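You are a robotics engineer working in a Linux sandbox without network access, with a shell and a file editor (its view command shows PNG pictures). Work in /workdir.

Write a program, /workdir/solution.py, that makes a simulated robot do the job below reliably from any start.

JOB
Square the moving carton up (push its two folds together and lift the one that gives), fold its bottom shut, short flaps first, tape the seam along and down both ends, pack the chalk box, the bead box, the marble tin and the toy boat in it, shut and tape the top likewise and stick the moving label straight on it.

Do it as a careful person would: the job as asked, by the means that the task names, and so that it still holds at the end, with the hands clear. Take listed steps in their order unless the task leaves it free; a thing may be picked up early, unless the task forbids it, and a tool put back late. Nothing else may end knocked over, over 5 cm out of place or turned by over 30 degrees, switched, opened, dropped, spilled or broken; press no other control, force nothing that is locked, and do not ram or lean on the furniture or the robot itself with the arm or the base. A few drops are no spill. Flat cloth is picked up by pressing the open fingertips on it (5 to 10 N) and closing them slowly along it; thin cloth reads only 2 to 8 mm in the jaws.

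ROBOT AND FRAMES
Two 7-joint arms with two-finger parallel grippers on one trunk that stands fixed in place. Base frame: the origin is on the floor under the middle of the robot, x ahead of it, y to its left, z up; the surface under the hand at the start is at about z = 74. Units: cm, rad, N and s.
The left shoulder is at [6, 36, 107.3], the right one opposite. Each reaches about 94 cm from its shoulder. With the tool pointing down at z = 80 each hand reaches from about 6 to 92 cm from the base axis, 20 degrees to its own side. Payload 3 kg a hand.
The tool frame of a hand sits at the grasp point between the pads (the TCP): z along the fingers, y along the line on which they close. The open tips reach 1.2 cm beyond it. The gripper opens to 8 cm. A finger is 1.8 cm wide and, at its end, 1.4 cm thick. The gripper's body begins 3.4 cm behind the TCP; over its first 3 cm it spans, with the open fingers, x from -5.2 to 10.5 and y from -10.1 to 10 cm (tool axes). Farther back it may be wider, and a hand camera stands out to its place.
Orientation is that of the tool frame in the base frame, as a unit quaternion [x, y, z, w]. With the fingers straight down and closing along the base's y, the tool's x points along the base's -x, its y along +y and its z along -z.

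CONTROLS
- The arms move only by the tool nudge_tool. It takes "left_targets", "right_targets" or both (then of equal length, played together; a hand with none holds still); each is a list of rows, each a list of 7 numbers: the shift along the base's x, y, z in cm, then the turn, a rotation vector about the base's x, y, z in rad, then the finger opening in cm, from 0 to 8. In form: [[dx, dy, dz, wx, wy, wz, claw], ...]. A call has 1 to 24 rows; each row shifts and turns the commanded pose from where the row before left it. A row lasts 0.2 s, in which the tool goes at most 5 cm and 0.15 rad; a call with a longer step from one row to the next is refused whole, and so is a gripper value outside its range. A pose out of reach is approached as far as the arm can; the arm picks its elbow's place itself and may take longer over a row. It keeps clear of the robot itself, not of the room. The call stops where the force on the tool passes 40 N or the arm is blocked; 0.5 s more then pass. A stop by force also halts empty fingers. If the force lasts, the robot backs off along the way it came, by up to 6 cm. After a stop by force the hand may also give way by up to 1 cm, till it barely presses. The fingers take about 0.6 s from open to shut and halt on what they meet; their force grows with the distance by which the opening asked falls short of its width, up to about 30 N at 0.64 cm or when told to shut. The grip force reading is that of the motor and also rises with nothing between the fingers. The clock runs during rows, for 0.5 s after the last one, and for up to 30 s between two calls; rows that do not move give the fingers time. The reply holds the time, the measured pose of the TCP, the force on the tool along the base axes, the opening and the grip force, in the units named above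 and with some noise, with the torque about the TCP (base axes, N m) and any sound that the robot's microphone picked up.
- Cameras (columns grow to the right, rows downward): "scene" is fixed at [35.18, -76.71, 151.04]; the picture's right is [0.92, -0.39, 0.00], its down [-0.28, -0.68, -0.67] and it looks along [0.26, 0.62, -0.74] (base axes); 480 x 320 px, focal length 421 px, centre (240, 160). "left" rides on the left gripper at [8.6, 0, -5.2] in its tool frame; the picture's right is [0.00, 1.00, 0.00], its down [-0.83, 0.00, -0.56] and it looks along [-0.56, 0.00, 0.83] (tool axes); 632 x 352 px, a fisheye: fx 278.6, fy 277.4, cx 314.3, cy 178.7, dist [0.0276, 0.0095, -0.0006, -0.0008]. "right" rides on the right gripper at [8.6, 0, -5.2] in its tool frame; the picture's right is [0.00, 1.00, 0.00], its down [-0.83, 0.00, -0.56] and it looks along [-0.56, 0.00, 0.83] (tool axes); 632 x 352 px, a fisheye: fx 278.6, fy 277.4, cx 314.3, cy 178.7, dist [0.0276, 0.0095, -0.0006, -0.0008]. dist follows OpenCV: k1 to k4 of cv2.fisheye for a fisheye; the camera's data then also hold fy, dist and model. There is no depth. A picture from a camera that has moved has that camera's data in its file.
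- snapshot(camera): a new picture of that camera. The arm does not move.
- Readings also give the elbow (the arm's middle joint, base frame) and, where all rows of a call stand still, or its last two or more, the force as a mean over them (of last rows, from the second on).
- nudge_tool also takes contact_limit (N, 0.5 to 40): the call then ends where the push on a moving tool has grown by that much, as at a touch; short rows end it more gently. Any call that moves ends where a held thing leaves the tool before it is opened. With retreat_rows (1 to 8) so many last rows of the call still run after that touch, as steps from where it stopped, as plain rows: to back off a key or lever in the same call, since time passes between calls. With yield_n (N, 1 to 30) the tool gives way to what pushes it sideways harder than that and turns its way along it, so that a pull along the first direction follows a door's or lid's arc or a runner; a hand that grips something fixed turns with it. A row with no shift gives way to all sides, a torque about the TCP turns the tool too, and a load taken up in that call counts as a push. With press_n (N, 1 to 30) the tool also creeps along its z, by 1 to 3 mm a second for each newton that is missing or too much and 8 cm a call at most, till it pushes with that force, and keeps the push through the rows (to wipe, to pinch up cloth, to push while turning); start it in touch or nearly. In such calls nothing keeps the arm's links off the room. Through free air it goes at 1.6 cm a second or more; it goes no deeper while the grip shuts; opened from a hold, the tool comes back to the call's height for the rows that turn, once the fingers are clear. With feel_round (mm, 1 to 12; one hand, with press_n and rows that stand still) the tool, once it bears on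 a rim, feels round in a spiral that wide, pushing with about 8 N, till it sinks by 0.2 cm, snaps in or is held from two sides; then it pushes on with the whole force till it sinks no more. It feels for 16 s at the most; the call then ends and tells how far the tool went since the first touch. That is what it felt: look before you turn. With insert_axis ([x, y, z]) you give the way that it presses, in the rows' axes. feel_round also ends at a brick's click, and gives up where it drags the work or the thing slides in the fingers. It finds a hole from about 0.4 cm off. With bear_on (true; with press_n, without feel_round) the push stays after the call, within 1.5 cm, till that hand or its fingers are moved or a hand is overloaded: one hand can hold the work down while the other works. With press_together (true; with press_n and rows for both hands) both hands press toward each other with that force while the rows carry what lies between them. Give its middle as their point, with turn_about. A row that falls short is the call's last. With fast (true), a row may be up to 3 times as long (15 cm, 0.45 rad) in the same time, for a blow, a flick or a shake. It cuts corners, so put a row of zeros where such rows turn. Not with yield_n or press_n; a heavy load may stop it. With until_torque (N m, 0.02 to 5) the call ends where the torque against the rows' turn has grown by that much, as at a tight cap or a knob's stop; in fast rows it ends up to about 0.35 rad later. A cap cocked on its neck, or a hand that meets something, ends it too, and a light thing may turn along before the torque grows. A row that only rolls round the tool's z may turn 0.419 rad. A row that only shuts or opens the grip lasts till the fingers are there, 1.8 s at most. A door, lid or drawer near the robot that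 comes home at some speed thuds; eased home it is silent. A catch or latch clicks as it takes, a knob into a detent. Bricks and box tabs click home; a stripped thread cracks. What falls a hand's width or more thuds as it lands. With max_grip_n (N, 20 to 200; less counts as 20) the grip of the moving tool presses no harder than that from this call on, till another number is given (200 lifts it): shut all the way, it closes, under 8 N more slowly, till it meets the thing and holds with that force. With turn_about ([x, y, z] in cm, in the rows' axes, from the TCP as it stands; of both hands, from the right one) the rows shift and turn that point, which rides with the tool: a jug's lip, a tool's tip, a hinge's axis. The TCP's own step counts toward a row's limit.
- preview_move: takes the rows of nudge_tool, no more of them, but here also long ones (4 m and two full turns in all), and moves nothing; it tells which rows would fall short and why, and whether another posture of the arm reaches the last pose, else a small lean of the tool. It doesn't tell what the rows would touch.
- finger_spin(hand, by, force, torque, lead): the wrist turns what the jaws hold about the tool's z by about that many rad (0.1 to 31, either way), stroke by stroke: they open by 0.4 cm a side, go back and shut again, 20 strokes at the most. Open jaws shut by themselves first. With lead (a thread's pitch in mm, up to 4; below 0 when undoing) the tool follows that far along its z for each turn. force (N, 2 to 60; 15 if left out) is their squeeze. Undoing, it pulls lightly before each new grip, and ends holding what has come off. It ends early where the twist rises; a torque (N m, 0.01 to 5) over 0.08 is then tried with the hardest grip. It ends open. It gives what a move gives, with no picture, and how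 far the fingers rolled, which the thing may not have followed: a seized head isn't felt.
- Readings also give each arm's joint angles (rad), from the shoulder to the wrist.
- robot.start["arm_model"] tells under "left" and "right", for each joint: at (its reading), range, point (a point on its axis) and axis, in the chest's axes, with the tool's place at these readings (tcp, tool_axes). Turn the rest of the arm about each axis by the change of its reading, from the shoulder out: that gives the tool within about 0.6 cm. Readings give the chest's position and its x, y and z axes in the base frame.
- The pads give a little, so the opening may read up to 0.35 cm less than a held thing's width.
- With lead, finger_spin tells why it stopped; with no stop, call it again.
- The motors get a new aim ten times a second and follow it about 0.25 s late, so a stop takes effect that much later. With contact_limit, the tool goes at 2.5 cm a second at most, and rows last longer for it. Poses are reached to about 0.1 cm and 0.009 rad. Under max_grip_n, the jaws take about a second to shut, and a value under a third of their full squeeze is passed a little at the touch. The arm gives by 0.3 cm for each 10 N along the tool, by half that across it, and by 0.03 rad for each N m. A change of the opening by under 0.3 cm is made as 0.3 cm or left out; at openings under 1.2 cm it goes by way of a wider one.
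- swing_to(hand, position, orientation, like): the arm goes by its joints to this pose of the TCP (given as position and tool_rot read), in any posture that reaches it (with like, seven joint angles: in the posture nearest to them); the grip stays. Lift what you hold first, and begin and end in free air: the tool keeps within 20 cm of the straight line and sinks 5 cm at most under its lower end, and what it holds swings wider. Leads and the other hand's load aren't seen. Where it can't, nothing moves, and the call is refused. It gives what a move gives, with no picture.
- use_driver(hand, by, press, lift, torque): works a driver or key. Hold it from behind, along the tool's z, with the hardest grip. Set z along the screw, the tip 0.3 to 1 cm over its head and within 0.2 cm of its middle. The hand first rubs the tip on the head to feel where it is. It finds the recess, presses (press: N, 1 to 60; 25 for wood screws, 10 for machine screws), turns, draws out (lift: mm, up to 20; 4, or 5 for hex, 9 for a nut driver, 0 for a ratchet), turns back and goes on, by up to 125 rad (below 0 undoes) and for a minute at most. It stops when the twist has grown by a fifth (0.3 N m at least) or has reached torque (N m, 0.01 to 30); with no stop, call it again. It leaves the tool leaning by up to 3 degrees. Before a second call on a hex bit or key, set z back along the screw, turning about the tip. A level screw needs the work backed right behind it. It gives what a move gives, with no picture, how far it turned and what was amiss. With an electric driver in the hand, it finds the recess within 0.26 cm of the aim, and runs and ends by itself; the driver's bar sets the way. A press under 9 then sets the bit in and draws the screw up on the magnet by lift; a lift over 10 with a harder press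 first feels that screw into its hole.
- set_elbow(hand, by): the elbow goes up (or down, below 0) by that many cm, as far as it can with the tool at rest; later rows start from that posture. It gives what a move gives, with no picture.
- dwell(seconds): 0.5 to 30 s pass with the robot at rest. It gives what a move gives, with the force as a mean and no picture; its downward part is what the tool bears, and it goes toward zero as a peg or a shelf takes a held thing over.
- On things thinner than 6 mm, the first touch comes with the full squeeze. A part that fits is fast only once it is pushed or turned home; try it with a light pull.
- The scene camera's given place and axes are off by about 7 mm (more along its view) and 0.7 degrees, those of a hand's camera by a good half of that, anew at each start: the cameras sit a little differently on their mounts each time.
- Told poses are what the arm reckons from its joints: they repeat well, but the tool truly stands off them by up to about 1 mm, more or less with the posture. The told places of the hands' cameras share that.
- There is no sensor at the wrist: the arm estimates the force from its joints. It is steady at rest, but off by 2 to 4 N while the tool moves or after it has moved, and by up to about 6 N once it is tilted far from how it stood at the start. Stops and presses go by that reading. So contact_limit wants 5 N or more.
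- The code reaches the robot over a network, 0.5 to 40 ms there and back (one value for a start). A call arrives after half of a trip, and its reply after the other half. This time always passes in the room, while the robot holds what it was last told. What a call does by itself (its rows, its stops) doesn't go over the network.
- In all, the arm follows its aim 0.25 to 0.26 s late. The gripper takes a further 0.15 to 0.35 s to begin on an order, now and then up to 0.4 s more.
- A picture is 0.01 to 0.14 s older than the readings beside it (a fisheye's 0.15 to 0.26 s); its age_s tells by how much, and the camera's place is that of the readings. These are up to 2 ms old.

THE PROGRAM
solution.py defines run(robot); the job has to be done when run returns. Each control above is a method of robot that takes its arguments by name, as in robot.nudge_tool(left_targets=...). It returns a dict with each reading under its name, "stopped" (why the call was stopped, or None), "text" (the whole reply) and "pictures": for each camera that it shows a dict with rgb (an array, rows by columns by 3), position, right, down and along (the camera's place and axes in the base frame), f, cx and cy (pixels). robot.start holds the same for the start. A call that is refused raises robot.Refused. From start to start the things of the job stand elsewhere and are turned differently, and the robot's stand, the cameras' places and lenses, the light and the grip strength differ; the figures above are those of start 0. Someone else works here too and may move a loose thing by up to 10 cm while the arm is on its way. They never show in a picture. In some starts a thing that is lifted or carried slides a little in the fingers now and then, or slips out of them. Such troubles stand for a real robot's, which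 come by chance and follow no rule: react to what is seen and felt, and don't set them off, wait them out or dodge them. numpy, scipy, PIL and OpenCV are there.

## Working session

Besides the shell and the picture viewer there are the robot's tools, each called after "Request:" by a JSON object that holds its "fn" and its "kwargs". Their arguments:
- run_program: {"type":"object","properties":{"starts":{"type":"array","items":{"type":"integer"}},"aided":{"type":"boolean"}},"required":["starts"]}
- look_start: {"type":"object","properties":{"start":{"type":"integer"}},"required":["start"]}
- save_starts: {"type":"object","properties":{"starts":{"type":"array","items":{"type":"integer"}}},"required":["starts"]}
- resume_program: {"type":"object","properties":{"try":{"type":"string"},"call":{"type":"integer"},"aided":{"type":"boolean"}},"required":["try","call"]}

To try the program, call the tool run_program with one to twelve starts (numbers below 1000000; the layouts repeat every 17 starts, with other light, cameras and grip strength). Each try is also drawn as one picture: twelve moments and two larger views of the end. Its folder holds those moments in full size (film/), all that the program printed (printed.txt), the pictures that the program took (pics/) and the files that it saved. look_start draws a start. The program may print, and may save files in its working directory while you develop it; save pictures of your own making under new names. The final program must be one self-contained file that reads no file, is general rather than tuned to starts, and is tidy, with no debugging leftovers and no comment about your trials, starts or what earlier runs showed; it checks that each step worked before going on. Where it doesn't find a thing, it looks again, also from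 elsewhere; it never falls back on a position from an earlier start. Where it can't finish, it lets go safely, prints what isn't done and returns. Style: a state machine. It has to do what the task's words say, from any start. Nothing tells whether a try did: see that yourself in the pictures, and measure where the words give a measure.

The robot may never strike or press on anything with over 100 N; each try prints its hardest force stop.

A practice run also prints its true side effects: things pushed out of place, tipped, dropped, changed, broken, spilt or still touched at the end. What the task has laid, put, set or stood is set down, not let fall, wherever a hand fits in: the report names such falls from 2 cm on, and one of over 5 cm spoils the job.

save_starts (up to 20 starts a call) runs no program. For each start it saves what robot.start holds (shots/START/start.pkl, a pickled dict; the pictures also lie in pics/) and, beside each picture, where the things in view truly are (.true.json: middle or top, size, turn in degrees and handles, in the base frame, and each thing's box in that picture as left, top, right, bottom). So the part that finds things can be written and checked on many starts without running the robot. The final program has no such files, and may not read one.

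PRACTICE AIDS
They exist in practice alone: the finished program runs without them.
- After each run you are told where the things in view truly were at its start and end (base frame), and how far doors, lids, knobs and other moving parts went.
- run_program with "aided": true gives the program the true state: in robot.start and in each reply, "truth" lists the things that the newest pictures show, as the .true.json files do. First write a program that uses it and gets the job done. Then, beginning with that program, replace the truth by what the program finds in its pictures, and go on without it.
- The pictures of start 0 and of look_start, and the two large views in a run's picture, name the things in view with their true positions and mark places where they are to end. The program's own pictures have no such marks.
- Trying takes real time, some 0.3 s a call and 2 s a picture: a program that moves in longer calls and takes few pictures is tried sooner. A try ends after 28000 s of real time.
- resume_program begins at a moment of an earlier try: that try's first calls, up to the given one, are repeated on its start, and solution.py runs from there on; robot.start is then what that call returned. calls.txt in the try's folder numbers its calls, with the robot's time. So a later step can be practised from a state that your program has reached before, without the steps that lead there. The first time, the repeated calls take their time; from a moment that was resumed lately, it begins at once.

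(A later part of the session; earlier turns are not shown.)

View /workdir/tmp/m.png

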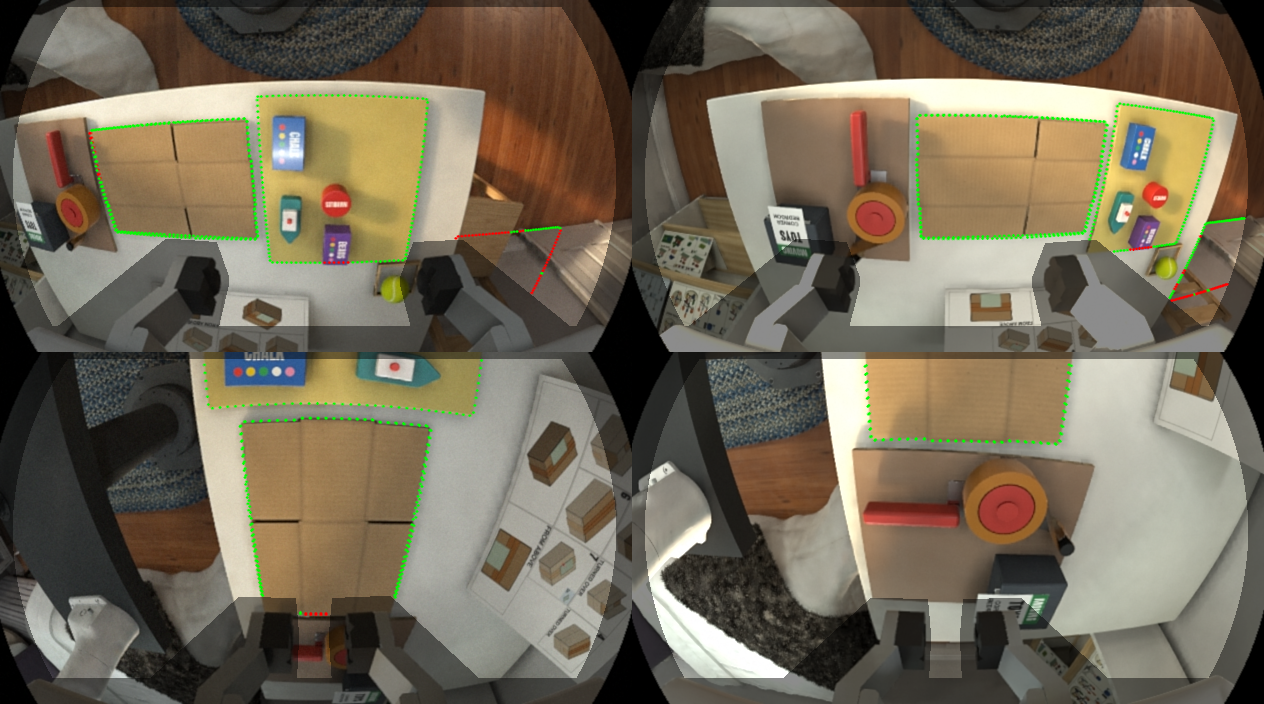

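```bash
cd /workdir; sed -n 1,380p src/p_job.py
```

```text
# ---------------------------------------------------------------- the job

def touching(point, axes, edge, opening=0.0):
    """The pose that brings a point of the hand, given in the tool's axes, to a place."""
    return point - axes @ edge, axes, opening


def folding(crease, outward, angle, reach, lean=0.0):
    """Shut fingers against the outside of a flap that is folded inward by an angle from upright.

    Their inner edge is at a reach from the crease. It must not slide toward the flap's end: that drags the carton along.
    """
    along, face = UP * cos(angle) - outward * sin(angle), outward * cos(angle) + UP * sin(angle)
    if angle + lean < 0:
        reach, edge = 7.4, vec(-0.9, 0, reach - 6.2)
    elif angle + lean < 90:
        edge = vec(-0.9, 0, 1.2)
    else:
        reach, edge = reach - 1.8, vec(0.9, 0, 1.2)
    return touching(crease + reach * along + CARD * face, leaning(outward, lean), edge)


def spreading(crease, outward, angle, reach, lean):
    """Shut fingers against the inside of a flap that is bent outward by an angle from upright."""
    return touching(crease + reach * (UP * cos(angle) + outward * sin(angle)), leaning(outward, lean),
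                    vec(0.9 if angle - lean < 90 else -0.9, 0, 1.2))


def clamping(place, height, roll, squeeze, lift=0.0):
    """Both hands' open fingertips against the end walls of a carton that is rolled about its length."""
    rolled, pitch = turn(UP, place.yaw) @ turn(X, roll), np.interp(roll, [30, 150], [44, -45])
    corner = 0.9 * np.sign(pitch)
    return {hand: touching(place(0, 0, height + lift) + rolled @ vec(side * (11 + CARD - squeeze), 0, corner),
                           rolled @ tool(vec(-side * cos(pitch), 0, -sin(pitch)), -UP), vec(-corner, 0, 1.2), 8)
            for hand, side in SIDE.items()}


def together(stages):
    return {hand: [stage[hand] for stage in stages] for hand in HANDS}


SQUARING, BOTTOM, PACKING = "squaring the carton up", "shutting and taping the bottom", "packing the "
TOP, LABELLING = "shutting and taping the top", "sticking the label on"

# After trouble in a state: the hands that draw back, and the state to go on with. Any other state is tried again.
RECOVERY = {state: way for states, way in (
    (("place_flat", "open_up"), (HANDS, "check_flat")),
    (("check_flat",), (HANDS, "survey")),
    (("stand_up", "square"), (HANDS, "find_carton")),
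    (("fold_short", "put_back", "fold_long", "hold_shut", "check_seam", "spread"), (HANDS, "check_open")),
    (("take_gun", "aim_gun", "tape", "return_gun"), ([RIGHT], "take_gun")),
    (("turn_over",), (HANDS, "check_seam")),
    (("take_toy", "pack_toy"), ([LEFT], "check_toy")),
    (("stick_label",), (HANDS, "take_label"))) for state in states}
MOST_VISITS = 10                                        # a visit that ends in trouble counts twice
FLAPS = ((7.5, 90), (11, 180), (7.5, 270), (11, 0))     # how far from the middle each flap's crease is, and which way
SHUT, FOLDED = (90,) * 4, (42, 57)                      # long and short flaps spring back this far

# The way of the gun's roller: along the seam, the height over it, and the handle's tilt. The first wall is met at a
# steep tilt, which keeps the hand's body over the label feeder.
TAB = 4.35
BEFORE_WALL = [(-17, 7, -45), (-17, -TAB, -45), (-13.5, -TAB, -45)]
UP_WALL = [(-2.5, -50), (0, -56), (2, -60)]
OVER_EDGE = [(-12 + 2.2 * share, 2, -60 + 65 * share) for share in np.linspace(0.2, 1, 5)]
ALONG_SEAM = [(-6, 7), (-1, 10), (5, 15), (11, 22)]
ROUND_EDGE = [(12, 1.2, 30), (13, 1, 45), (13.4, -1.3, 77)]


class Job:
    """Each state is a method that does one step, checks it and returns the name of the next state."""

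    def __init__(self, robot):
        self.arms = Arms(robot)
        self.eyes = Eyes(self.arms)
        self.visits, self.toys, self.bottom_up, self.taped = Counter(), list(TOYS), True, False
        self.fold = self.work = self.box = self.gun = self.toy_place = self.held = None
        self.shear, self.flaps = 0, np.zeros(4)
        self.todo = [SQUARING, BOTTOM, *(PACKING + toy.name for toy in TOYS), TOP, LABELLING]

    def step(self, state):
        self.visits[state] += 1
        if self.visits[state] > MOST_VISITS:
            return "give_up"
        try:
            return getattr(self, state)()
        except (Trouble, self.arms.robot.Refused) as trouble:
            print("In %s: %s" % (state, trouble))
        self.visits[state] += 1
        hands, again = RECOVERY.get(state, (HANDS, state))
        self.draw_back(hands)
        return again

    def done(self, part):
        if part in self.todo:
            self.todo.remove(part)
            self.visits.clear()

    def draw_back(self, hands):
        """Lifts hands clear of the carton. They keep what they carry, and let go of anything else."""
        arms = self.arms
        with suppress(Trouble):
            for hand in hands:
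                if hand != arms.load and arms.claw[hand] == 0 and arms.opening(hand) > 0.15:
                    arms.grip({hand: min(8, arms.opening(hand) + 3)}, strict=False)
            back = {hand: withdrawn(arms.aim[hand], 0 if hand == arms.load else 5) for hand in hands}
            arms.move({hand: [pose, raised(pose, max(0, TABLE + RIM[True] + 13 - pose[0][2]) * UP)]
                       for hand, pose in back.items()}, step=2, strict=False)

    @property
    def rim(self):
        """Height of the creases that are uppermost."""
        return RIM[self.bottom_up]

    def over_box(self, hand):
        end = SIDE[hand] * self.box.a
        return self.box(0, 0, RIM[True] + 16) + 12 * end, leaning(end, 8), 8

    def see_box(self, hands, choices=(), shears=(), leeway=1.5):
        """Measures the standing carton from above. Returns whether it is where it was."""
        self.arms.enter({hand: [self.over_box(hand)] for hand in hands})
        before, guesses = self.box, [(*self.box.values, shear, *self.flaps) for shear in (self.shear, *shears)]
        self.box, self.shear, self.flaps = self.eyes.box(hands, self.bottom_up, guesses, choices)
        return self.box.near(before, leeway, 4 * leeway)

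    def confirm_box(self, hands):
        self.eyes.confirm("carton", hands, partial(standing_carton, self.bottom_up), "card",
                          (*self.box.values, self.shear, *self.flaps), (2, 5, 5, 5, 5))

    @staticmethod
    def over_flat(place, height, spread=11):
        """Both hands on a line through the flat carton's middle, the fingertips at a height."""
        return {hand: (place(-SIDE[hand] * spread, 0, height + 1.2), leaning(-place.a), 2) for hand in HANDS}

    def survey(self):
        arms, farther = self.arms, self.visits["survey"] // 2 * vec(-3, 0, 3)
        arms.enter({hand: [(vec(48, 22 * SIDE[hand], 116) + farther, leaning(-X, -12))] for hand in HANDS})
        flat = self.eyes.survey()
        arms.enter({hand: [raised(pose, farther)] for hand, pose in self.over_flat(Place(flat.x - 3, flat.y, -90), 30, 17).items()})
        self.fold = self.eyes.calibrate().moved(a=-18.5)
        return "place_flat"

    def place_flat(self):
        """Slides the flat carton to where a finger fits beside each fold; it may have to push the toys' board aside."""
        arms, flat, (low, high) = self.arms, self.fold.moved(a=18.5), self.eyes.lane()
        goal = Place(self.eyes.front() + 5, low + 18.5 + np.clip((high - low - 37) / 2, FINGER_ROOM, 5), -90)
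        swing, way = np.clip(wrap(goal.yaw - flat.yaw), -90, 90), [flat]
        if abs(swing) > 8:
            turning = Place(goal.x, max(goal.y, low + 23), flat.yaw)
            way += [turning.moved(yaw=angle) for angle in steps(0, swing, 8)]
        if high - goal.y - 18.5 < FINGER_ROOM + 0.5:
            way += [goal, goal.moved(a=-FINGER_ROOM - 0.8)]
        line = [place.moved(yaw=swing - np.clip(swing, -40, 40)) for place in way + [goal]]
        way = together([self.over_flat(place, 0.65) for place in line])
        arms.enter({hand: [raised(way[hand][0], 14 * UP), *way[hand]] for hand in HANDS})
        arms.move(together([self.over_flat(line[0], 2)]))
        arms.move(together([self.over_flat(line[0], 0.65)]), step=0.3)
        arms.move({hand: way[hand][1:] for hand in HANDS}, step=2, angle=0.1, hold=1)
        arms.move(together([self.over_flat(line[-1], 10)]))
        self.fold = goal.moved(a=-18.5)
        return "check_flat"

    def check_flat(self):
        arms, eyes = self.arms, self.eyes
        arms.enter({hand: [pose] for hand, pose in self.over_flat(self.fold.moved(a=18.5), 24, 19).items()})
        self.fold, self.shear = eyes.lying(HANDS, self.fold)
        fold, (low, high), front = self.fold, eyes.lane(), eyes.front()
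        x = max(front + 7.5, 58)
        y = max(low + 17.5, min(-4, high - np.interp(x, [58, 64], [25, 18])))
        self.work = Place(x, y, bearing(vec(x, y, 0) - SHOULDER) + 95 - (x - 55) * 0.15)
        if self.shear > 31:
            return "stand_up"
        if min(high - fold.y, fold.y - 37 - low) > 2 and abs(fold.yaw + 90) < 6 and abs(fold(18.5)[0] - front - 5) < 3:
            return "open_up"
        return "place_flat"

    def open_up(self):
        """Pushes the two folds together, so that the right one rises, and takes it on till the walls are past square.

        The left hand has to lean away from the rising wall; the carton slides right so that it stays off the toys.
        """
        arms, start = self.arms, self.fold
        aside, ahead = max(0, 13.5 - (self.eyes.lane()[1] - start.y)), max(0, 54 - start.x)
        body = np.array([[-4.3, 0, -5.2], [-4.3, 0, -8.7]])

        def poses(angle, squeeze, lower=0.0, share=0.0):
            at = start.moved(aside * share * np.interp(angle, [30, 55], [0, 1]), ahead * share - 1.3)
            lean = np.clip(angle - 46, 0, 28)
            axes, height = leaning(-at.a, lean), np.interp(angle, [10, 25], [0.25, 0.55]) + 2.3 * sin(lean)
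            corners = at.local(at(0, 0, height - CARD) + body @ axes.T)
            fold = CARD * sin(angle) + max(0, *(corners[:, 0] - corners[:, 2] * cos(angle) / sin(angle)))
            right = fold + 22 + 15 * cos(angle) + CARD * sin(angle) + lower * max(0, -cos(angle))
            return (touching(at(squeeze, 0, height), axes, vec(-0.9, 0, 1.2), 5),
                    touching(at(right - squeeze, 0, max(0.4, 0.28 + 15 * sin(angle) - lower)),
                             turn(at.b, 5) @ leaning(-at.a), vec(0.9, 0, 1.2), 5))

        def play(stages, **options):
            arms.move(dict(zip(HANDS, zip(*(poses(*stage) for stage in stages)))), **options)

        def check(least):
            if min(-SIDE[hand] * arms.force(hand) @ start.a for hand in HANDS) < least:
                raise Trouble("a finger missed its fold")

        seat = self.shear if self.shear > 9 else 2
        beside, widest = poses(seat, -0.65, 3 * (seat > 2)), poses(104, 0, 2.4, 1)
        arms.enter({hand: [raised(beside[i], 14 * UP), beside[i], poses(55, 0, 2.4, 1)[i], widest[i]]
                    for i, hand in enumerate(HANDS)}, 86)
        arms.move({hand: [raised(pose, z * UP) for z in (3, 1.5)] for hand, pose in zip(HANDS, beside)})
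        if seat == 2:
            play([(2, -0.65), (2, 0)], step=0.3)
            play([(2, 1.1), (5, 1.1)], step=0.13)
            check(10)
            play([(10, 0.8), (15, 0.55), (25, 0.35), (35, 0.2), (44, 0.1), (35, 0), (25, 0), (14, -0.3), (12, -0.8)], step=0.8)
            seat = 12
        play([(seat, -0.8, 3), (seat, 0.3, 3), (seat + 8, 0.3, 2.6)], step=0.4)
        play([(angle, 0.15, 2.4, np.interp(angle, [seat + 18, 52 + seat / 4], [0, 1])) for angle in steps(seat + 13, 75, 6)], step=0.9)
        play([(angle, 0.2, 2.4, 1) for angle in (80, 85, 90, 95, 100, 104)], step=0.6, hold=6)
        play([(angle, 0, 2.4, 1) for angle in range(100, 49, -10)] + [(44, -0.3, 2.4, 1)], step=1.5)
        self.fold = start.moved(a=0.8 * aside, b=ahead)
        arms.move({hand: [raised(arms.aim[hand], 14 * UP)] for hand in HANDS}, strict=False)
        return "check_flat"

    def pinches(self, hand):
        return self.arms.claw[hand] == 0 and 0.12 < self.arms.opening(hand) < 0.7

    def pinch(self, hands):
        self.arms.grip({hand: 0 for hand in hands})
        if not all(map(self.pinches, hands)):
            raise Trouble("there is no flap between the fingers")

    def stand_up(self):
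        """Takes the upper bottom flap and sets the carton on its top flaps."""
        arms, tube, work, shear = self.arms, self.fold, self.work, self.shear
        crease = tube(11 + 15 * cos(shear) - PINCH, -WALL / 2, CARD * 1.5 + 15 * sin(shear))
        upright = shear + 10.5                          # relieved of their weight, the walls open farther
        end = work(PINCH - 7.5 * cos(upright), -7.675 * sin(upright), self.rim - 0.1)
        swing = wrap(work.yaw + 180 - tube.yaw)

        def holding(point, pitch, yaw=0.0, back=0.0, opening=0):
            tilt = turn(UP, yaw) @ turn(tube.a, -pitch)
            return point - (5.8 + back) * tilt @ tube.b, tilt @ turn(UP, -12) @ tool(tube.b, -tube.a), opening

        pitch = np.interp(shear, [25, 42], [22, 10])
        reach = [holding(crease + height * UP, pitch, 0, back, 5) for height, back in ((12, 5), (0, 5), (0, 0))]
        lift = [holding(crease + 4 * UP, pitch + 10), holding(0.7 * crease + 0.3 * end + 9 * UP, 40),
                holding(end + 6 * UP, 70, swing / 3), holding(end + 3 * UP, 92, swing)]
        arms.enter({RIGHT: [(work(-24, 6, 38), leaning(-work.a))], LEFT: reach + lift})
        self.box, self.shear, self.flaps = work, upright, np.zeros(4)
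        arms.move({LEFT: reach[1:2]}, step=3)
        self.eyes.confirm("carton", [LEFT], lying_carton, "card", (*tube.values, shear), [2])
        arms.move({LEFT: reach[2:]}, step=3)
        self.pinch([LEFT])
        arms.move({LEFT: lift}, step=3, angle=0.12)
        arms.move({LEFT: [holding(end + 0.15 * UP, 90, swing)]}, step=1)
        self.pinch([LEFT])
        return "square"

    def find_carton(self):
        """After a mishap in standing it up, the carton may stand or lie."""
        with suppress(Trouble):
            self.see_box(HANDS, [(-24, 0), (0,)] * 2, (50, 90))
            return "square"
        return "check_flat"

    def square(self):
        """Holds both long flaps, shears the walls past square and back, and bends these flaps outward."""
        arms, hold, free = self.arms, {hand: PINCH for hand in HANDS}, [h for h in HANDS if not self.pinches(h)]
        nearer = np.clip(np.linalg.norm((self.work() - SHOULDER * MIRROR[LEFT])[:2]) - 67, 0, 7)

        def pinching(hand, box, shear, bend=0.0, opening=0):
            side = SIDE[hand]
            crease = box(side * (hold[hand] - 7.5 * cos(shear)), -side * 7.675 * sin(shear), self.rim - 0.1)
            tilt = turn(box.a, side * bend)
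            return crease + 5.8 * tilt @ UP, tilt @ leaning(side * box.a, 12), opening

        def both(stages):
            return {hand: [pinching(hand, self.work.moved(a=nearer * bend / 55), shear, bend) for shear, bend in stages]
                    for hand in HANDS}

        arms.enter({hand: [raised(pinching(hand, self.box, self.shear, 0, 5), 12 * UP + 6 * SIDE[hand] * self.box.a),
                           *both([(70, 0), (90, 55)])[hand]] for hand in free})
        box, shear, _ = self.eyes.box(free, True, [(*self.box.values, self.shear + more, *self.flaps) for more in (0, 5)])
        if LEFT not in free:
            hold[LEFT] = box.local(arms.pose(LEFT)[0])[0] + 7.5 * cos(shear)
        take = {hand: pinching(hand, box, shear, -self.flaps[1 + SIDE[hand]], 5) for hand in free}
        arms.move({hand: [raised(pose, 6 * UP + 1.2 * SIDE[hand] * box.a), pose] for hand, pose in take.items()}, step=3)
        self.pinch(free)
        past = 136 + (shear > 70) * (90 - shear) / 3 if shear < 90 else 50
        arms.move(both([(s, 0) for s in [*steps(shear, past, 8), past, past, *steps(past, 90, 8)]]), step=2)
        arms.move(both([(90, bend) for bend in (15, 30, 45, 55, 55, 40, 20)]), strict=False)
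        arms.grip({hand: 5 for hand in HANDS})
        self.box, self.shear, self.flaps = self.work.moved(a=nearer * 20 / 55), 90, vec(-24, 0, -24, 0)
        arms.move({hand: [withdrawn(arms.aim[hand], 5), self.over_box(hand)] for hand in HANDS}, strict=False)
        return "check_open"

    def check_open(self):
        """Looks how the upper flaps stand, and picks the step that they call for."""
        self.see_box(HANDS, [(-24 if self.bottom_up else -65, 0, *FOLDED)] * 4)
        long, short = self.flaps[::2], self.flaps[1::2]
        if self.bottom_up and max(self.flaps) < 20 and abs(self.shear - 90) > 2 + 2 * self.visits["square"]:
            return "square"
        self.done(SQUARING)
        leeway = 2 if self.visits["fold_long"] or self.visits["spread"] > 2 else 4.5
        if min(short) > -20 and not self.box.near(self.work, leeway, 10) and self.visits["put_back"] < 3:
            return "put_back"
        if self.toys and not self.bottom_up:
            return "spread" if max(self.flaps) > -40 else "take_toy"
        if min(short) < 30:
            return "spread" if max(long) > 10 else "fold_short"
        return "fold_long"

    def crease(self, flap, along=0.0, height=0.0):
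        """A point on a flap's crease, and the way outward from there."""
        half, way = FLAPS[flap]
        outward = heading(self.box.yaw + way)
        return self.box(along, 0, self.rim + height) + half * outward, outward

    def fold_short(self):
        arms, flap = self.arms, {LEFT: 3, RIGHT: 1}

        def at(angle, out=0.0, up=0.0):
            poses, reach = {}, np.interp(angle, [0, 130], [6.3, 5])
            for hand in HANDS:
                crease, outward = self.crease(flap[hand], 0, up - 0.1)
                poses[hand] = folding(crease + out * outward, outward, angle, reach)
            return poses

        first = min(0, *self.flaps[1::2]) - 3
        fold = [at(angle) for angle in [*steps(first, 130, 9), 130, *steps(130, 70, 15)]]
        arms.enter(together([at(first, 2, 7), *fold]))
        arms.move(together([at(first, 2, 3)]))
        self.confirm_box(HANDS)
        arms.move(together([at(first, 2), *fold]), step=1.5)
        arms.move(together([at(70, 5, 10)]))
        self.flaps[1::2] = FOLDED[1]
        return "check_open"

    def carry(self, first, way, last):
        """Clamps the carton by its end walls and takes it somewhere else; first and last are (place, height, roll)."""
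        arms = self.arms

        def carrying(squeeze):
            return together([clamping(place, height, roll, squeeze) for place, height, roll in way])

        near = together([clamping(*first, -6, 16), clamping(*first, -3, 3), clamping(*first, -0.8)])
        arms.enter({hand: near[hand] + carrying(0)[hand] for hand in HANDS})
        arms.move({hand: near[hand][1:2] for hand in HANDS})
        self.confirm_box(HANDS)
        arms.move({hand: near[hand][2:] for hand in HANDS}, hold=2)
        free = arms.force(LEFT) - arms.force(RIGHT)
        for squeeze in (0.35, 0.5, 0.65, 0.8):
            arms.move(together([clamping(*first, squeeze)]), step=0.15, hold=2)
            if (arms.force(LEFT) - arms.force(RIGHT) - free) @ self.box.a / 2 > 11:
                break
        else:
            raise Trouble("the carton is not between the hands")
        arms.move(carrying(squeeze), step=2, angle=0.1)
        arms.move(together([clamping(*last, squeeze), clamping(*last, -0.5)]), step=0.2)
        self.box = last[0]
        arms.move(together([clamping(*last, -3, 3), clamping(*last, -6, 20)]), strict=False)

    def put_back(self):
        """Returns a carton that has been moved to the place where the arms can tape it."""
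        box, work, height = self.box, self.work, 12.5 if self.bottom_up else 7.4
        self.carry((box, height, 180), [(box, height + 1, 180), (work, height + 1, 180)], (work, height, 180))
        return "check_open"

    def straddling(self, height, aside=0.0):
        """The left hand's pose with a finger on each long flap."""
        box = self.box
        return touching(box(8, aside, self.rim + CARD + height), leaning(box.a, 25), vec(0.9, 0, 1.2), 8)

    def fold_long(self):
        """The right hand holds the short flaps till the first long flap covers them; the left ends up holding all."""
        arms, box = self.arms, self.box
        flap = {LEFT: 2, RIGHT: 0}
        first = {hand: min(0, self.flaps[flap[hand]]) - 3 for hand in HANDS}

        def at(hand, angle):
```

```bash
cd /workdir; sed -n 380,717p src/p_job.py
```

```text
        def at(hand, angle):
            return folding(*self.crease(flap[hand], 6.5 * SIDE[hand]), angle, np.interp(angle, [0, 60, 100], [6.9, 6, 5.6]),
                           np.interp(angle, [0, 60], [0, 28]))

        def beside(hand, height):
            return raised(at(hand, first[hand]), height * UP - 2 * SIDE[hand] * box.b)

        def holding(height):
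            covered = self.flaps[flap[RIGHT]] > 10
            return beside(RIGHT, height) if covered else (box(0, 4.3, self.rim + 1.2 + height), leaning(box.b), 8)

        arms.enter({LEFT: [beside(LEFT, 7), at(LEFT, 0), at(LEFT, 92)], RIGHT: [holding(14), at(RIGHT, 92)]})
        arms.move({LEFT: [beside(LEFT, 3)], RIGHT: [holding(5)]})
        self.confirm_box(HANDS)
        arms.move({LEFT: [beside(LEFT, 0)], RIGHT: [holding(-0.5)]}, step=1.2)
        arms.move({LEFT: [at(LEFT, angle) for angle in steps(first[LEFT], 65, 9)]}, step=1.2)
        arms.move({RIGHT: [raised(arms.aim[RIGHT], 4 * UP + 1.5 * box.b), raised(holding(10), 4 * box.b),
                           beside(RIGHT, 8), beside(RIGHT, 0)]}, step=3)
        arms.move({LEFT: [at(LEFT, angle) for angle in steps(65, 94, 9)]}, step=1.2)
        arms.move({RIGHT: [at(RIGHT, angle) for angle in steps(first[RIGHT], 94, 9)]}, step=1.2, hold=2)
        arms.move({LEFT: [raised(arms.aim[LEFT], 4 * UP - 2 * box.b),
                          raised(arms.aim[LEFT], 13 * UP - 4 * box.b + 8 * box.a)]}, step=2.5)
        return "hold_shut"

    def hold_shut(self):
        arms, self.flaps, self.taped = self.arms, vec(*SHUT), False
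        arms.enter({LEFT: [self.straddling(13, -1.5), self.straddling(0)]}, TABLE + self.rim + 9)
        arms.move({LEFT: [self.straddling(7.5, -1.5)]})
        arms.move({LEFT: [self.straddling(3, -1.5), self.straddling(1)]}, step=1)
        arms.move({LEFT: [self.straddling(-0.4)]}, step=0.3)
        arms.move({RIGHT: [raised(arms.aim[RIGHT], 3 * UP), raised(arms.aim[RIGHT], 12 * UP - 6 * self.box.a)]},
                  strict=False)
        if not self.see_box([RIGHT], [(-24, 90), (90,)] * 2, leeway=3) or min(self.flaps) < 60:
            raise Trouble("the flaps are not held shut")
        return "take_gun"

    def take_gun(self):
        arms, eyes = self.arms, self.eyes
        if arms.load:
            return "return_gun"

        def grip(place, height=0.0):
            return (*compose(place.pose(eyes.gun_height(place) + height), GUN_GRIP), 7)

        gun = self.gun or Place(eyes.boards["brown"].x - 5, eyes.boards["brown"].y + 5, 0)
        if arms.lost is not None:
            gun = Place(*arms.lost[:2], gun.yaw)
        arms.enter({RIGHT: [grip(gun, 24), grip(gun)]})
        gun = eyes.gun(gun, 26)
        arms.enter({RIGHT: [grip(gun, 24), grip(gun)]})
        posture = arms.joints(RIGHT)
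        arms.move({RIGHT: [withdrawn(grip(gun), 9)]})
        gun = eyes.gun(gun, 20)
        arms.move({RIGHT: [withdrawn(grip(gun), 9), withdrawn(grip(gun), 5)]})
        arms.move({RIGHT: [grip(gun)]}, step=0.5, contact_limit=12)
        eyes.confirm("tape gun", [RIGHT], partial(level, GUN, eyes.gun_height(gun)), "red", gun.values)
        arms.grip({RIGHT: 0}, hold=3)
        if not 1.6 < arms.opening(RIGHT) < 2.8:
            raise Trouble("the tape gun's handle is not between the fingers")
        self.gun = gun if arms.lost is None else self.gun
        arms.load, arms.lost, self.held = RIGHT, None, inverse(GUN_GRIP)
        arms.move({RIGHT: [grip(gun, height)[:2] for height in (1, 4)]}, step=3)
        arms.glide(RIGHT, [grip(gun, height)[:2] for height in (13, 24)], posture)
        self.held = eyes.gun_in_hand()
        return "return_gun" if self.taped else "aim_gun"

    def rolling(self, a, z, tilt):
        """The right hand's pose with the roller over the seam at a height, the gun's handle tilted forward."""
        box = self.box
        axes = turn(box.b, tilt) @ np.column_stack([-UP, -box.a, box.b])
        return compose((box(a, 0, self.rim + CARD + z) - axes @ ROLLER, axes), inverse(self.held))

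    def seam_postures(self):
        """The right arm's postures before the first wall and where the roller comes down on the top."""
        lead, rest = (dense([self.rolling(*stage) for stage in stages], 2.5, 0.1) for stages in (
            [*BEFORE_WALL, *((-12.3, *stage) for stage in UP_WALL), *OVER_EDGE],
            [*((a, 1, tilt) for a, tilt in ALONG_SEAM), *ROUND_EDGE, (12.3, -TAB, 77), (12.4, -TAB, 30)]))
        path = joint_path(RIGHT, lead + rest)
        if path is None:
            raise Trouble("the right arm cannot follow the seam")
        return path[0], path[len(lead) - 1]

    def aim_gun(self):
        self.arms.route(RIGHT, self.seam_postures()[0], max(92, TABLE + self.rim + 4.3), GUN_POINTS)
        self.held = self.eyes.gun_in_hand()
        self.arms.move({RIGHT: [self.rolling(*stage) for stage in BEFORE_WALL[1:]]}, step=3, hold=3)
        return "tape"

    def tape(self):
        """One strip up the first end, along the seam and down the other end, while the left hand holds the carton.

        Once the tape has stuck there is no way back, so a move that ends early does not end the strip.
        """
        arms, box, posture, self.taped = self.arms, self.box, self.seam_postures()[1], True

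        def roll(stages, step=2.0):
            arms.move({RIGHT: [self.rolling(*stage) for stage in stages]}, step, 0.08, 2, False)

        def pressing(b, height):
            return touching(box(6, b, self.rim + CARD + height), leaning(-box.b, 28), vec(0.9, 0, 1.2), 6)

        a = BEFORE_WALL[-1][0] + arms.feel(RIGHT, box.a, 5.2, 2.25) + 0.15
        roll([(a, *stage) for stage in UP_WALL], 0.6)
        arms.glide(RIGHT, [self.rolling(*stage) for stage in OVER_EDGE], posture)
        z = 2 - arms.feel(RIGHT, -UP, 8.5, 2)
        roll([(a, z, tilt) for a, tilt in ALONG_SEAM[:2]], 1)
        arms.move({LEFT: [self.straddling(4), raised(self.straddling(4), 4 * box.a - 5 * box.b), raised(pressing(-11, 3), 2 * box.a)]})
        roll([(a, z, tilt) for a, tilt in ALONG_SEAM[2:]], 1)
        roll(ROUND_EDGE)
        arms.move({LEFT: [pressing(-6.7, 2), pressing(-6.7, 1)]}, strict=False)
        arms.move({LEFT: [pressing(-6.7, -0.6)]}, step=0.3, hold=2, strict=False)
        a, free = ROUND_EDGE[-1][0], [arms.force(RIGHT)]
        for most, z in ((2, -2.4), (0.75, -3.4), (0.5, -TAB)):
            a -= arms.feel(RIGHT, -box.a, 4, most, free)
            roll([(a, z, 77)], 0.6)
        roll([(a + 0.4, -TAB, tilt) for tilt in (60, 45, 35, 28)])
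        roll([(a + 4, -TAB, 28)], 1.5)
        arms.move({LEFT: [pressing(-8, 4), raised(pressing(-20, 10), 14 * box.a)],
                   RIGHT: [self.rolling(a + 4, z, 28) for z in (-TAB, 8)]}, strict=False)
        arms.move({RIGHT: [self.rolling(0, 9, 10)]}, strict=False)
        return "return_gun"

    def return_gun(self):
        arms = self.arms

        def above(height):
            return compose(self.gun.pose(self.eyes.gun_height(self.gun) + height), inverse(self.held))

        arms.enter({RIGHT: [above(22), above(0)]}, TABLE + self.rim + 4, GUN_POINTS)
        posture = arms.joints(RIGHT)
        with suppress(Trouble):
            self.held = self.eyes.gun_in_hand()
        arms.move({RIGHT: [above(3)]}, step=3)
        arms.move({RIGHT: [above(0.05)]}, step=0.4, strict=False, contact_limit=12)
        arms.load = None
        arms.grip({RIGHT: 7})
        arms.move({RIGHT: [withdrawn(arms.aim[RIGHT], 6)]})
        arms.glide(RIGHT, [above(15), above(24)], posture)
        gun = self.eyes.gun(self.gun, 20)
        if not gun.near(self.gun, 3, 15):
            arms.lost = gun()
            raise Trouble("the tape gun is not back in its place")
        return "check_seam" if self.taped else "take_gun"

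    def check_seam(self):
        """A strip that falls short gets another one over it, twice at most."""
        self.see_box(HANDS, [(42, 90), (90,)] * 2)
        bare = self.eyes.untaped(self.box, self.rim + CARD)
        if not bare:
            self.done(BOTTOM if self.bottom_up else TOP)
        else:
            print("No tape is seen on the carton's " + " and ".join(bare))
            if min(self.flaps) < 60:
                return "check_open"
            if self.visits["tape"] < 3:
                return "hold_shut"
            self.visits.clear()
        return "turn_over" if self.bottom_up else "take_label"

    def turn_over(self):
        """Rolls the carton over in the air."""
        box, aloft, work = self.box, Place(self.work.x + 6, self.work.y, 90), self.work
        self.carry((box, 10.6, 0), [(box, 15.6, 0), *((aloft, 21, roll) for roll in range(0, 181, 10)),
                                    (work, 12.4, 180), (work, 8.4, 180)], (work, 7.4, 180))
        self.bottom_up, self.flaps, self.taped = False, np.zeros(4), False
        return "check_open"

    def spread(self):
        """Bends two opposite flaps outward, so that the hand fits in; going together, they keep the carton still."""
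        arms, long = self.arms, max(self.flaps[::2]) > -40
        flap = {LEFT: 2, RIGHT: 0} if long else {LEFT: 3, RIGHT: 1}

        def at(angle, height=0.0):
            return {hand: spreading(*self.crease(flap[hand], 7 * long, height), angle,
                                    np.interp(angle, [0, 90, 130], [5.6, 5, 4.2]), np.interp(angle, [0, 90], [22, 10]))
                    for hand in HANDS}

        first, last = -18 - np.clip(max(self.flaps[list(flap.values())]), 0, 40), 76 if self.bottom_up else 125
        bend, leave = [at(angle) for angle in steps(first, last, 9)], [at(last - 35), at(last - 70), at(last - 85, 9)]
        arms.enter(together([at(first, 9), *bend, *leave]))
        arms.move(together([at(first, 4)]), step=3)
        self.confirm_box(HANDS)
        arms.move(together(bend), step=1.3, hold=1)
        arms.move(together(leave), step=2.5)
        self.flaps[list(flap.values())] = -24 if self.bottom_up else -65
        return "check_open"

    def in_slot(self, toy, height=0.0):
        a, b, z, roll, lean = toy.slot
        return self.box(a, b, z + height), turn(self.box.b, -roll) @ leaning(-self.box.b, -lean)

    def holds(self, toy):
        return abs(self.arms.opening(LEFT) + 0.15 - toy.size[1]) < 0.5

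    def take_toy(self):
        arms, eyes, toy = self.arms, self.eyes, self.toys[0]
        around = eyes.boards["yellow"] if arms.lost is None or self.visits["take_toy"] > 4 else Place(*arms.lost[:2], 0)
        arms.enter({RIGHT: [(self.box(-27, 0, 27), leaning(-self.box.a, 12), 0)],
                    LEFT: [(around(0, 0, 32) - 2 * Y, leaning(Y, -26), 8)]})
        place = eyes.toy(toy, around, 30)

        def over(height, way):
            return (way(0, 0, eyes.floor(way) + toy.grip + height), leaning(way.a, -toy.slot[4]),
                    min(8, toy.size[1] + 2))

        def plan(way):
            return [over(12, way), over(0, way), over(19, way), self.in_slot(toy, 17), self.in_slot(toy)]

        oblong = toy.size[0] > toy.size[1]
        ways = [place.moved(yaw=yaw) for yaw in (0, 180)] if oblong else [Place(place.x, place.y, yaw) for yaw in (45, 90, 135)]
        way = max(ways, key=lambda way: min(0.4, best_ease(LEFT, plan(way))) - abs(wrap(way.yaw - 45)) / 1000)
        arms.enter({LEFT: plan(way)}, 88)
        place = eyes.toy(toy, place, 16)
        way = place.facing(way.yaw, 180 if oblong else 1)
        arms.move({LEFT: [over(9, way), over(4.5, way)]}, step=3)
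        arms.move({LEFT: [over(0, way)]}, step=0.5, contact_limit=12)
        eyes.confirm_toy(toy, place)
        arms.grip({LEFT: 0}, hold=2)
        if not self.holds(toy):
            raise Trouble("the %s is not between the fingers" % toy.name)
        arms.load, arms.lost, self.toy_place = LEFT, None, over(0, way)[:2]
        arms.move({LEFT: [raised(self.toy_place, height * UP) for height in (2, 19)]}, step=3)
        return "pack_toy"

    def pack_toy(self):
        arms, toy = self.arms, self.toys[0]
        arms.enter({LEFT: [self.in_slot(toy, 17), self.in_slot(toy)]}, 90)
        self.box, self.shear, self.flaps = self.eyes.box(HANDS, False, [(*self.box.values, self.shear, *self.flaps)])
        arms.move({LEFT: [self.in_slot(toy, 12), self.in_slot(toy, 8)]}, step=2.5)
        self.confirm_box([RIGHT])
        if arms.move({LEFT: [self.in_slot(toy, 2)]}, step=0.5, strict=False, contact_limit=10):
            arms.move({LEFT: [self.in_slot(toy)]}, step=0.15, strict=False, contact_limit=6)
        if self.box.local(arms.pose(LEFT)[0])[2] > self.rim - 2:
            raise Trouble("the %s does not go into the carton" % toy.name)
        arms.load = None
        arms.grip({LEFT: toy.size[1] + 0.7}, hold=2)
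        arms.move({LEFT: [self.in_slot(toy, 4), self.in_slot(toy, 17)]}, step=2)
        return "check_toy"

    def check_toy(self):
        arms, toy = self.arms, self.toys[0]
        if arms.load and self.holds(toy):
            return "pack_toy"
        arms.load = None
        arms.enter({LEFT: [(self.box(0, 0, 21), leaning(-self.box.b, -22), 8)]})
        if self.eyes.packed(toy, self.box):
            self.done(PACKING + self.toys.pop(0).name)
            arms.lost = None
        return "take_toy" if self.toys else "check_open"

    def nipping(self, place, a, z, pitch, opening=0.0):
        """The right hand's pose with one finger over and one under the label, their tips at a place."""
        return (*compose((place(a, 0, z), turn(UP, place.yaw) @ turn(Y, pitch)), inverse(self.held)), opening)

    def take_label(self):
        """Nips the end that stands out from the feeder, and peels the label off."""
        arms, brown, self.held = self.arms, self.eyes.boards["brown"], inverse(LABEL_GRIP)
        if arms.load:
            return "stick_label"
        guess = Place(brown.x + 7, brown.y - 8, 0)
        arms.enter({RIGHT: [(guess(-8, 0, FEEDER + 9), leaning(X, -35), 4)]})
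        label = self.eyes.label(RIGHT, guess, FEEDER)
        near = [self.nipping(label, NIP - back, FEEDER + z, 46, 4) for back, z in ((7, 7), (4, 0.8), (0, 0.8))]
        peel = [self.nipping(label, NIP + 0.45 * s, FEEDER + 0.8 + 0.83 * s, 46 + s) for s in (2, 6, 11, 16)]
        arms.enter({RIGHT: near + peel}, TABLE + FEEDER + 4)
        arms.move({RIGHT: near[1:2]}, step=1.5)
        self.eyes.confirm("label", [RIGHT], partial(level, LABEL, FEEDER), "label", label.values)
        arms.move({RIGHT: near[2:]}, step=1.5, hold=1)
        arms.grip({RIGHT: 0}, hold=2)
        arms.load = RIGHT
        arms.move({RIGHT: peel + [raised(peel[-1], 6 * UP)]}, step=0.6)
        return "stick_label"

    def dabbing(self, spot, a, height, lean=0.0, opening=3.6):
        return touching(spot(a, 0, self.rim + CARD + height), leaning(spot.a, lean), vec(0.9 * (lean > 0), 0, 1.2), opening)

    def stick_label(self):
        """Lays the free end on a long flap; the left hand holds it there while the right one slides out."""
        arms, top = self.arms, self.rim + CARD
        self.see_box([LEFT])
        spot = self.box.moved(b=3.4)

        def laying(slope, height=0.0, back=0.0, opening=0):
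            length = np.interp(slope, [10, 50], [9.45, 9.55])
            return self.nipping(spot, 5.7 - length * cos(slope) - back, top + length * sin(slope) + height,
                                np.interp(slope, [10, 50], [47, 41]), opening)

        arms.enter({LEFT: [self.dabbing(spot, 12, 11, 20), self.dabbing(spot, 4, 0, 33)],
                    RIGHT: [laying(50, 9), laying(50), laying(11), laying(11, 8, 8)]}, TABLE + top + 14)
        arms.move({RIGHT: [laying(50, 3)]}, step=3, hold=3)
        try:
            self.held = self.eyes.label_in_hand()
        except Trouble:
            arms.load = arms.load if self.visits["stick_label"] < 3 else None
            raise
        self.confirm_box([LEFT])
        arms.move({RIGHT: [laying(50, 1.5), *map(laying, steps(50, 12, 8))]}, step=0.6)
        arms.move({LEFT: [self.dabbing(spot, 6, 3, 33), self.dabbing(spot, 4, 1, 33)]}, step=2)
        arms.move({LEFT: [self.dabbing(spot, 4, -0.3, 33)]}, step=0.25, hold=2)
        arms.load = None
        arms.grip({RIGHT: 1.3}, hold=2)
        arms.move({RIGHT: [laying(12, 0, 3.5, 1.3), laying(12, 2, 5.5, 1.3)]}, step=0.4, strict=False)
        arms.move({RIGHT: [laying(12, 14, 12, 1.3)], LEFT: [self.dabbing(spot, 4, 3, 33)]}, step=2, strict=False)
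        return "press_label"

    def press_label(self):
        self.see_box(HANDS)
        arms, spot = self.arms, self.box.moved(b=3.4)
        arms.enter({LEFT: [self.dabbing(spot, a, height) for a, height in ((4.7, 12), (4.7, 0), (-4.7, 0))],
                    RIGHT: [raised(self.over_box(RIGHT), -14 * spot.a)]})
        arms.move({LEFT: [self.dabbing(spot, 4.7, 2)]})
        for a in np.linspace(4.7, -4.7, 7):
            arms.move({LEFT: [self.dabbing(spot, a, height) for height in (1, 0.6, 0.3, 0, -0.3, -0.3, -0.3, -0.3, 1)]})
        arms.move({LEFT: [self.dabbing(spot, -4, 8)]})
        return "check_label"

    def check_label(self):
        if not self.see_box(HANDS):
            return "press_label"
        if not self.eyes.label(LEFT, self.box, self.rim + CARD).near(self.box.moved(b=3.4), 3, 7):
            print("The label does not lie straight on the top")
            return "give_up"
        self.done(LABELLING)
        return "give_up" if self.todo else None

    def give_up(self):
        """Sets down what is carried, lifts the hands clear and tells what is left."""
        arms = self.arms
        with suppress(Trouble, arms.robot.Refused):
            if arms.load == RIGHT and arms.opening(RIGHT) > 1:
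                self.return_gun()
            elif arms.load == LEFT:
                arms.enter({LEFT: [raised(self.toy_place, 19 * UP), self.toy_place]})
                arms.move({LEFT: [self.toy_place]}, step=0.5, strict=False, contact_limit=8)
                arms.load = None
        self.draw_back(HANDS)
        print("Not done: " + ", ".join(self.todo))
        return None
```

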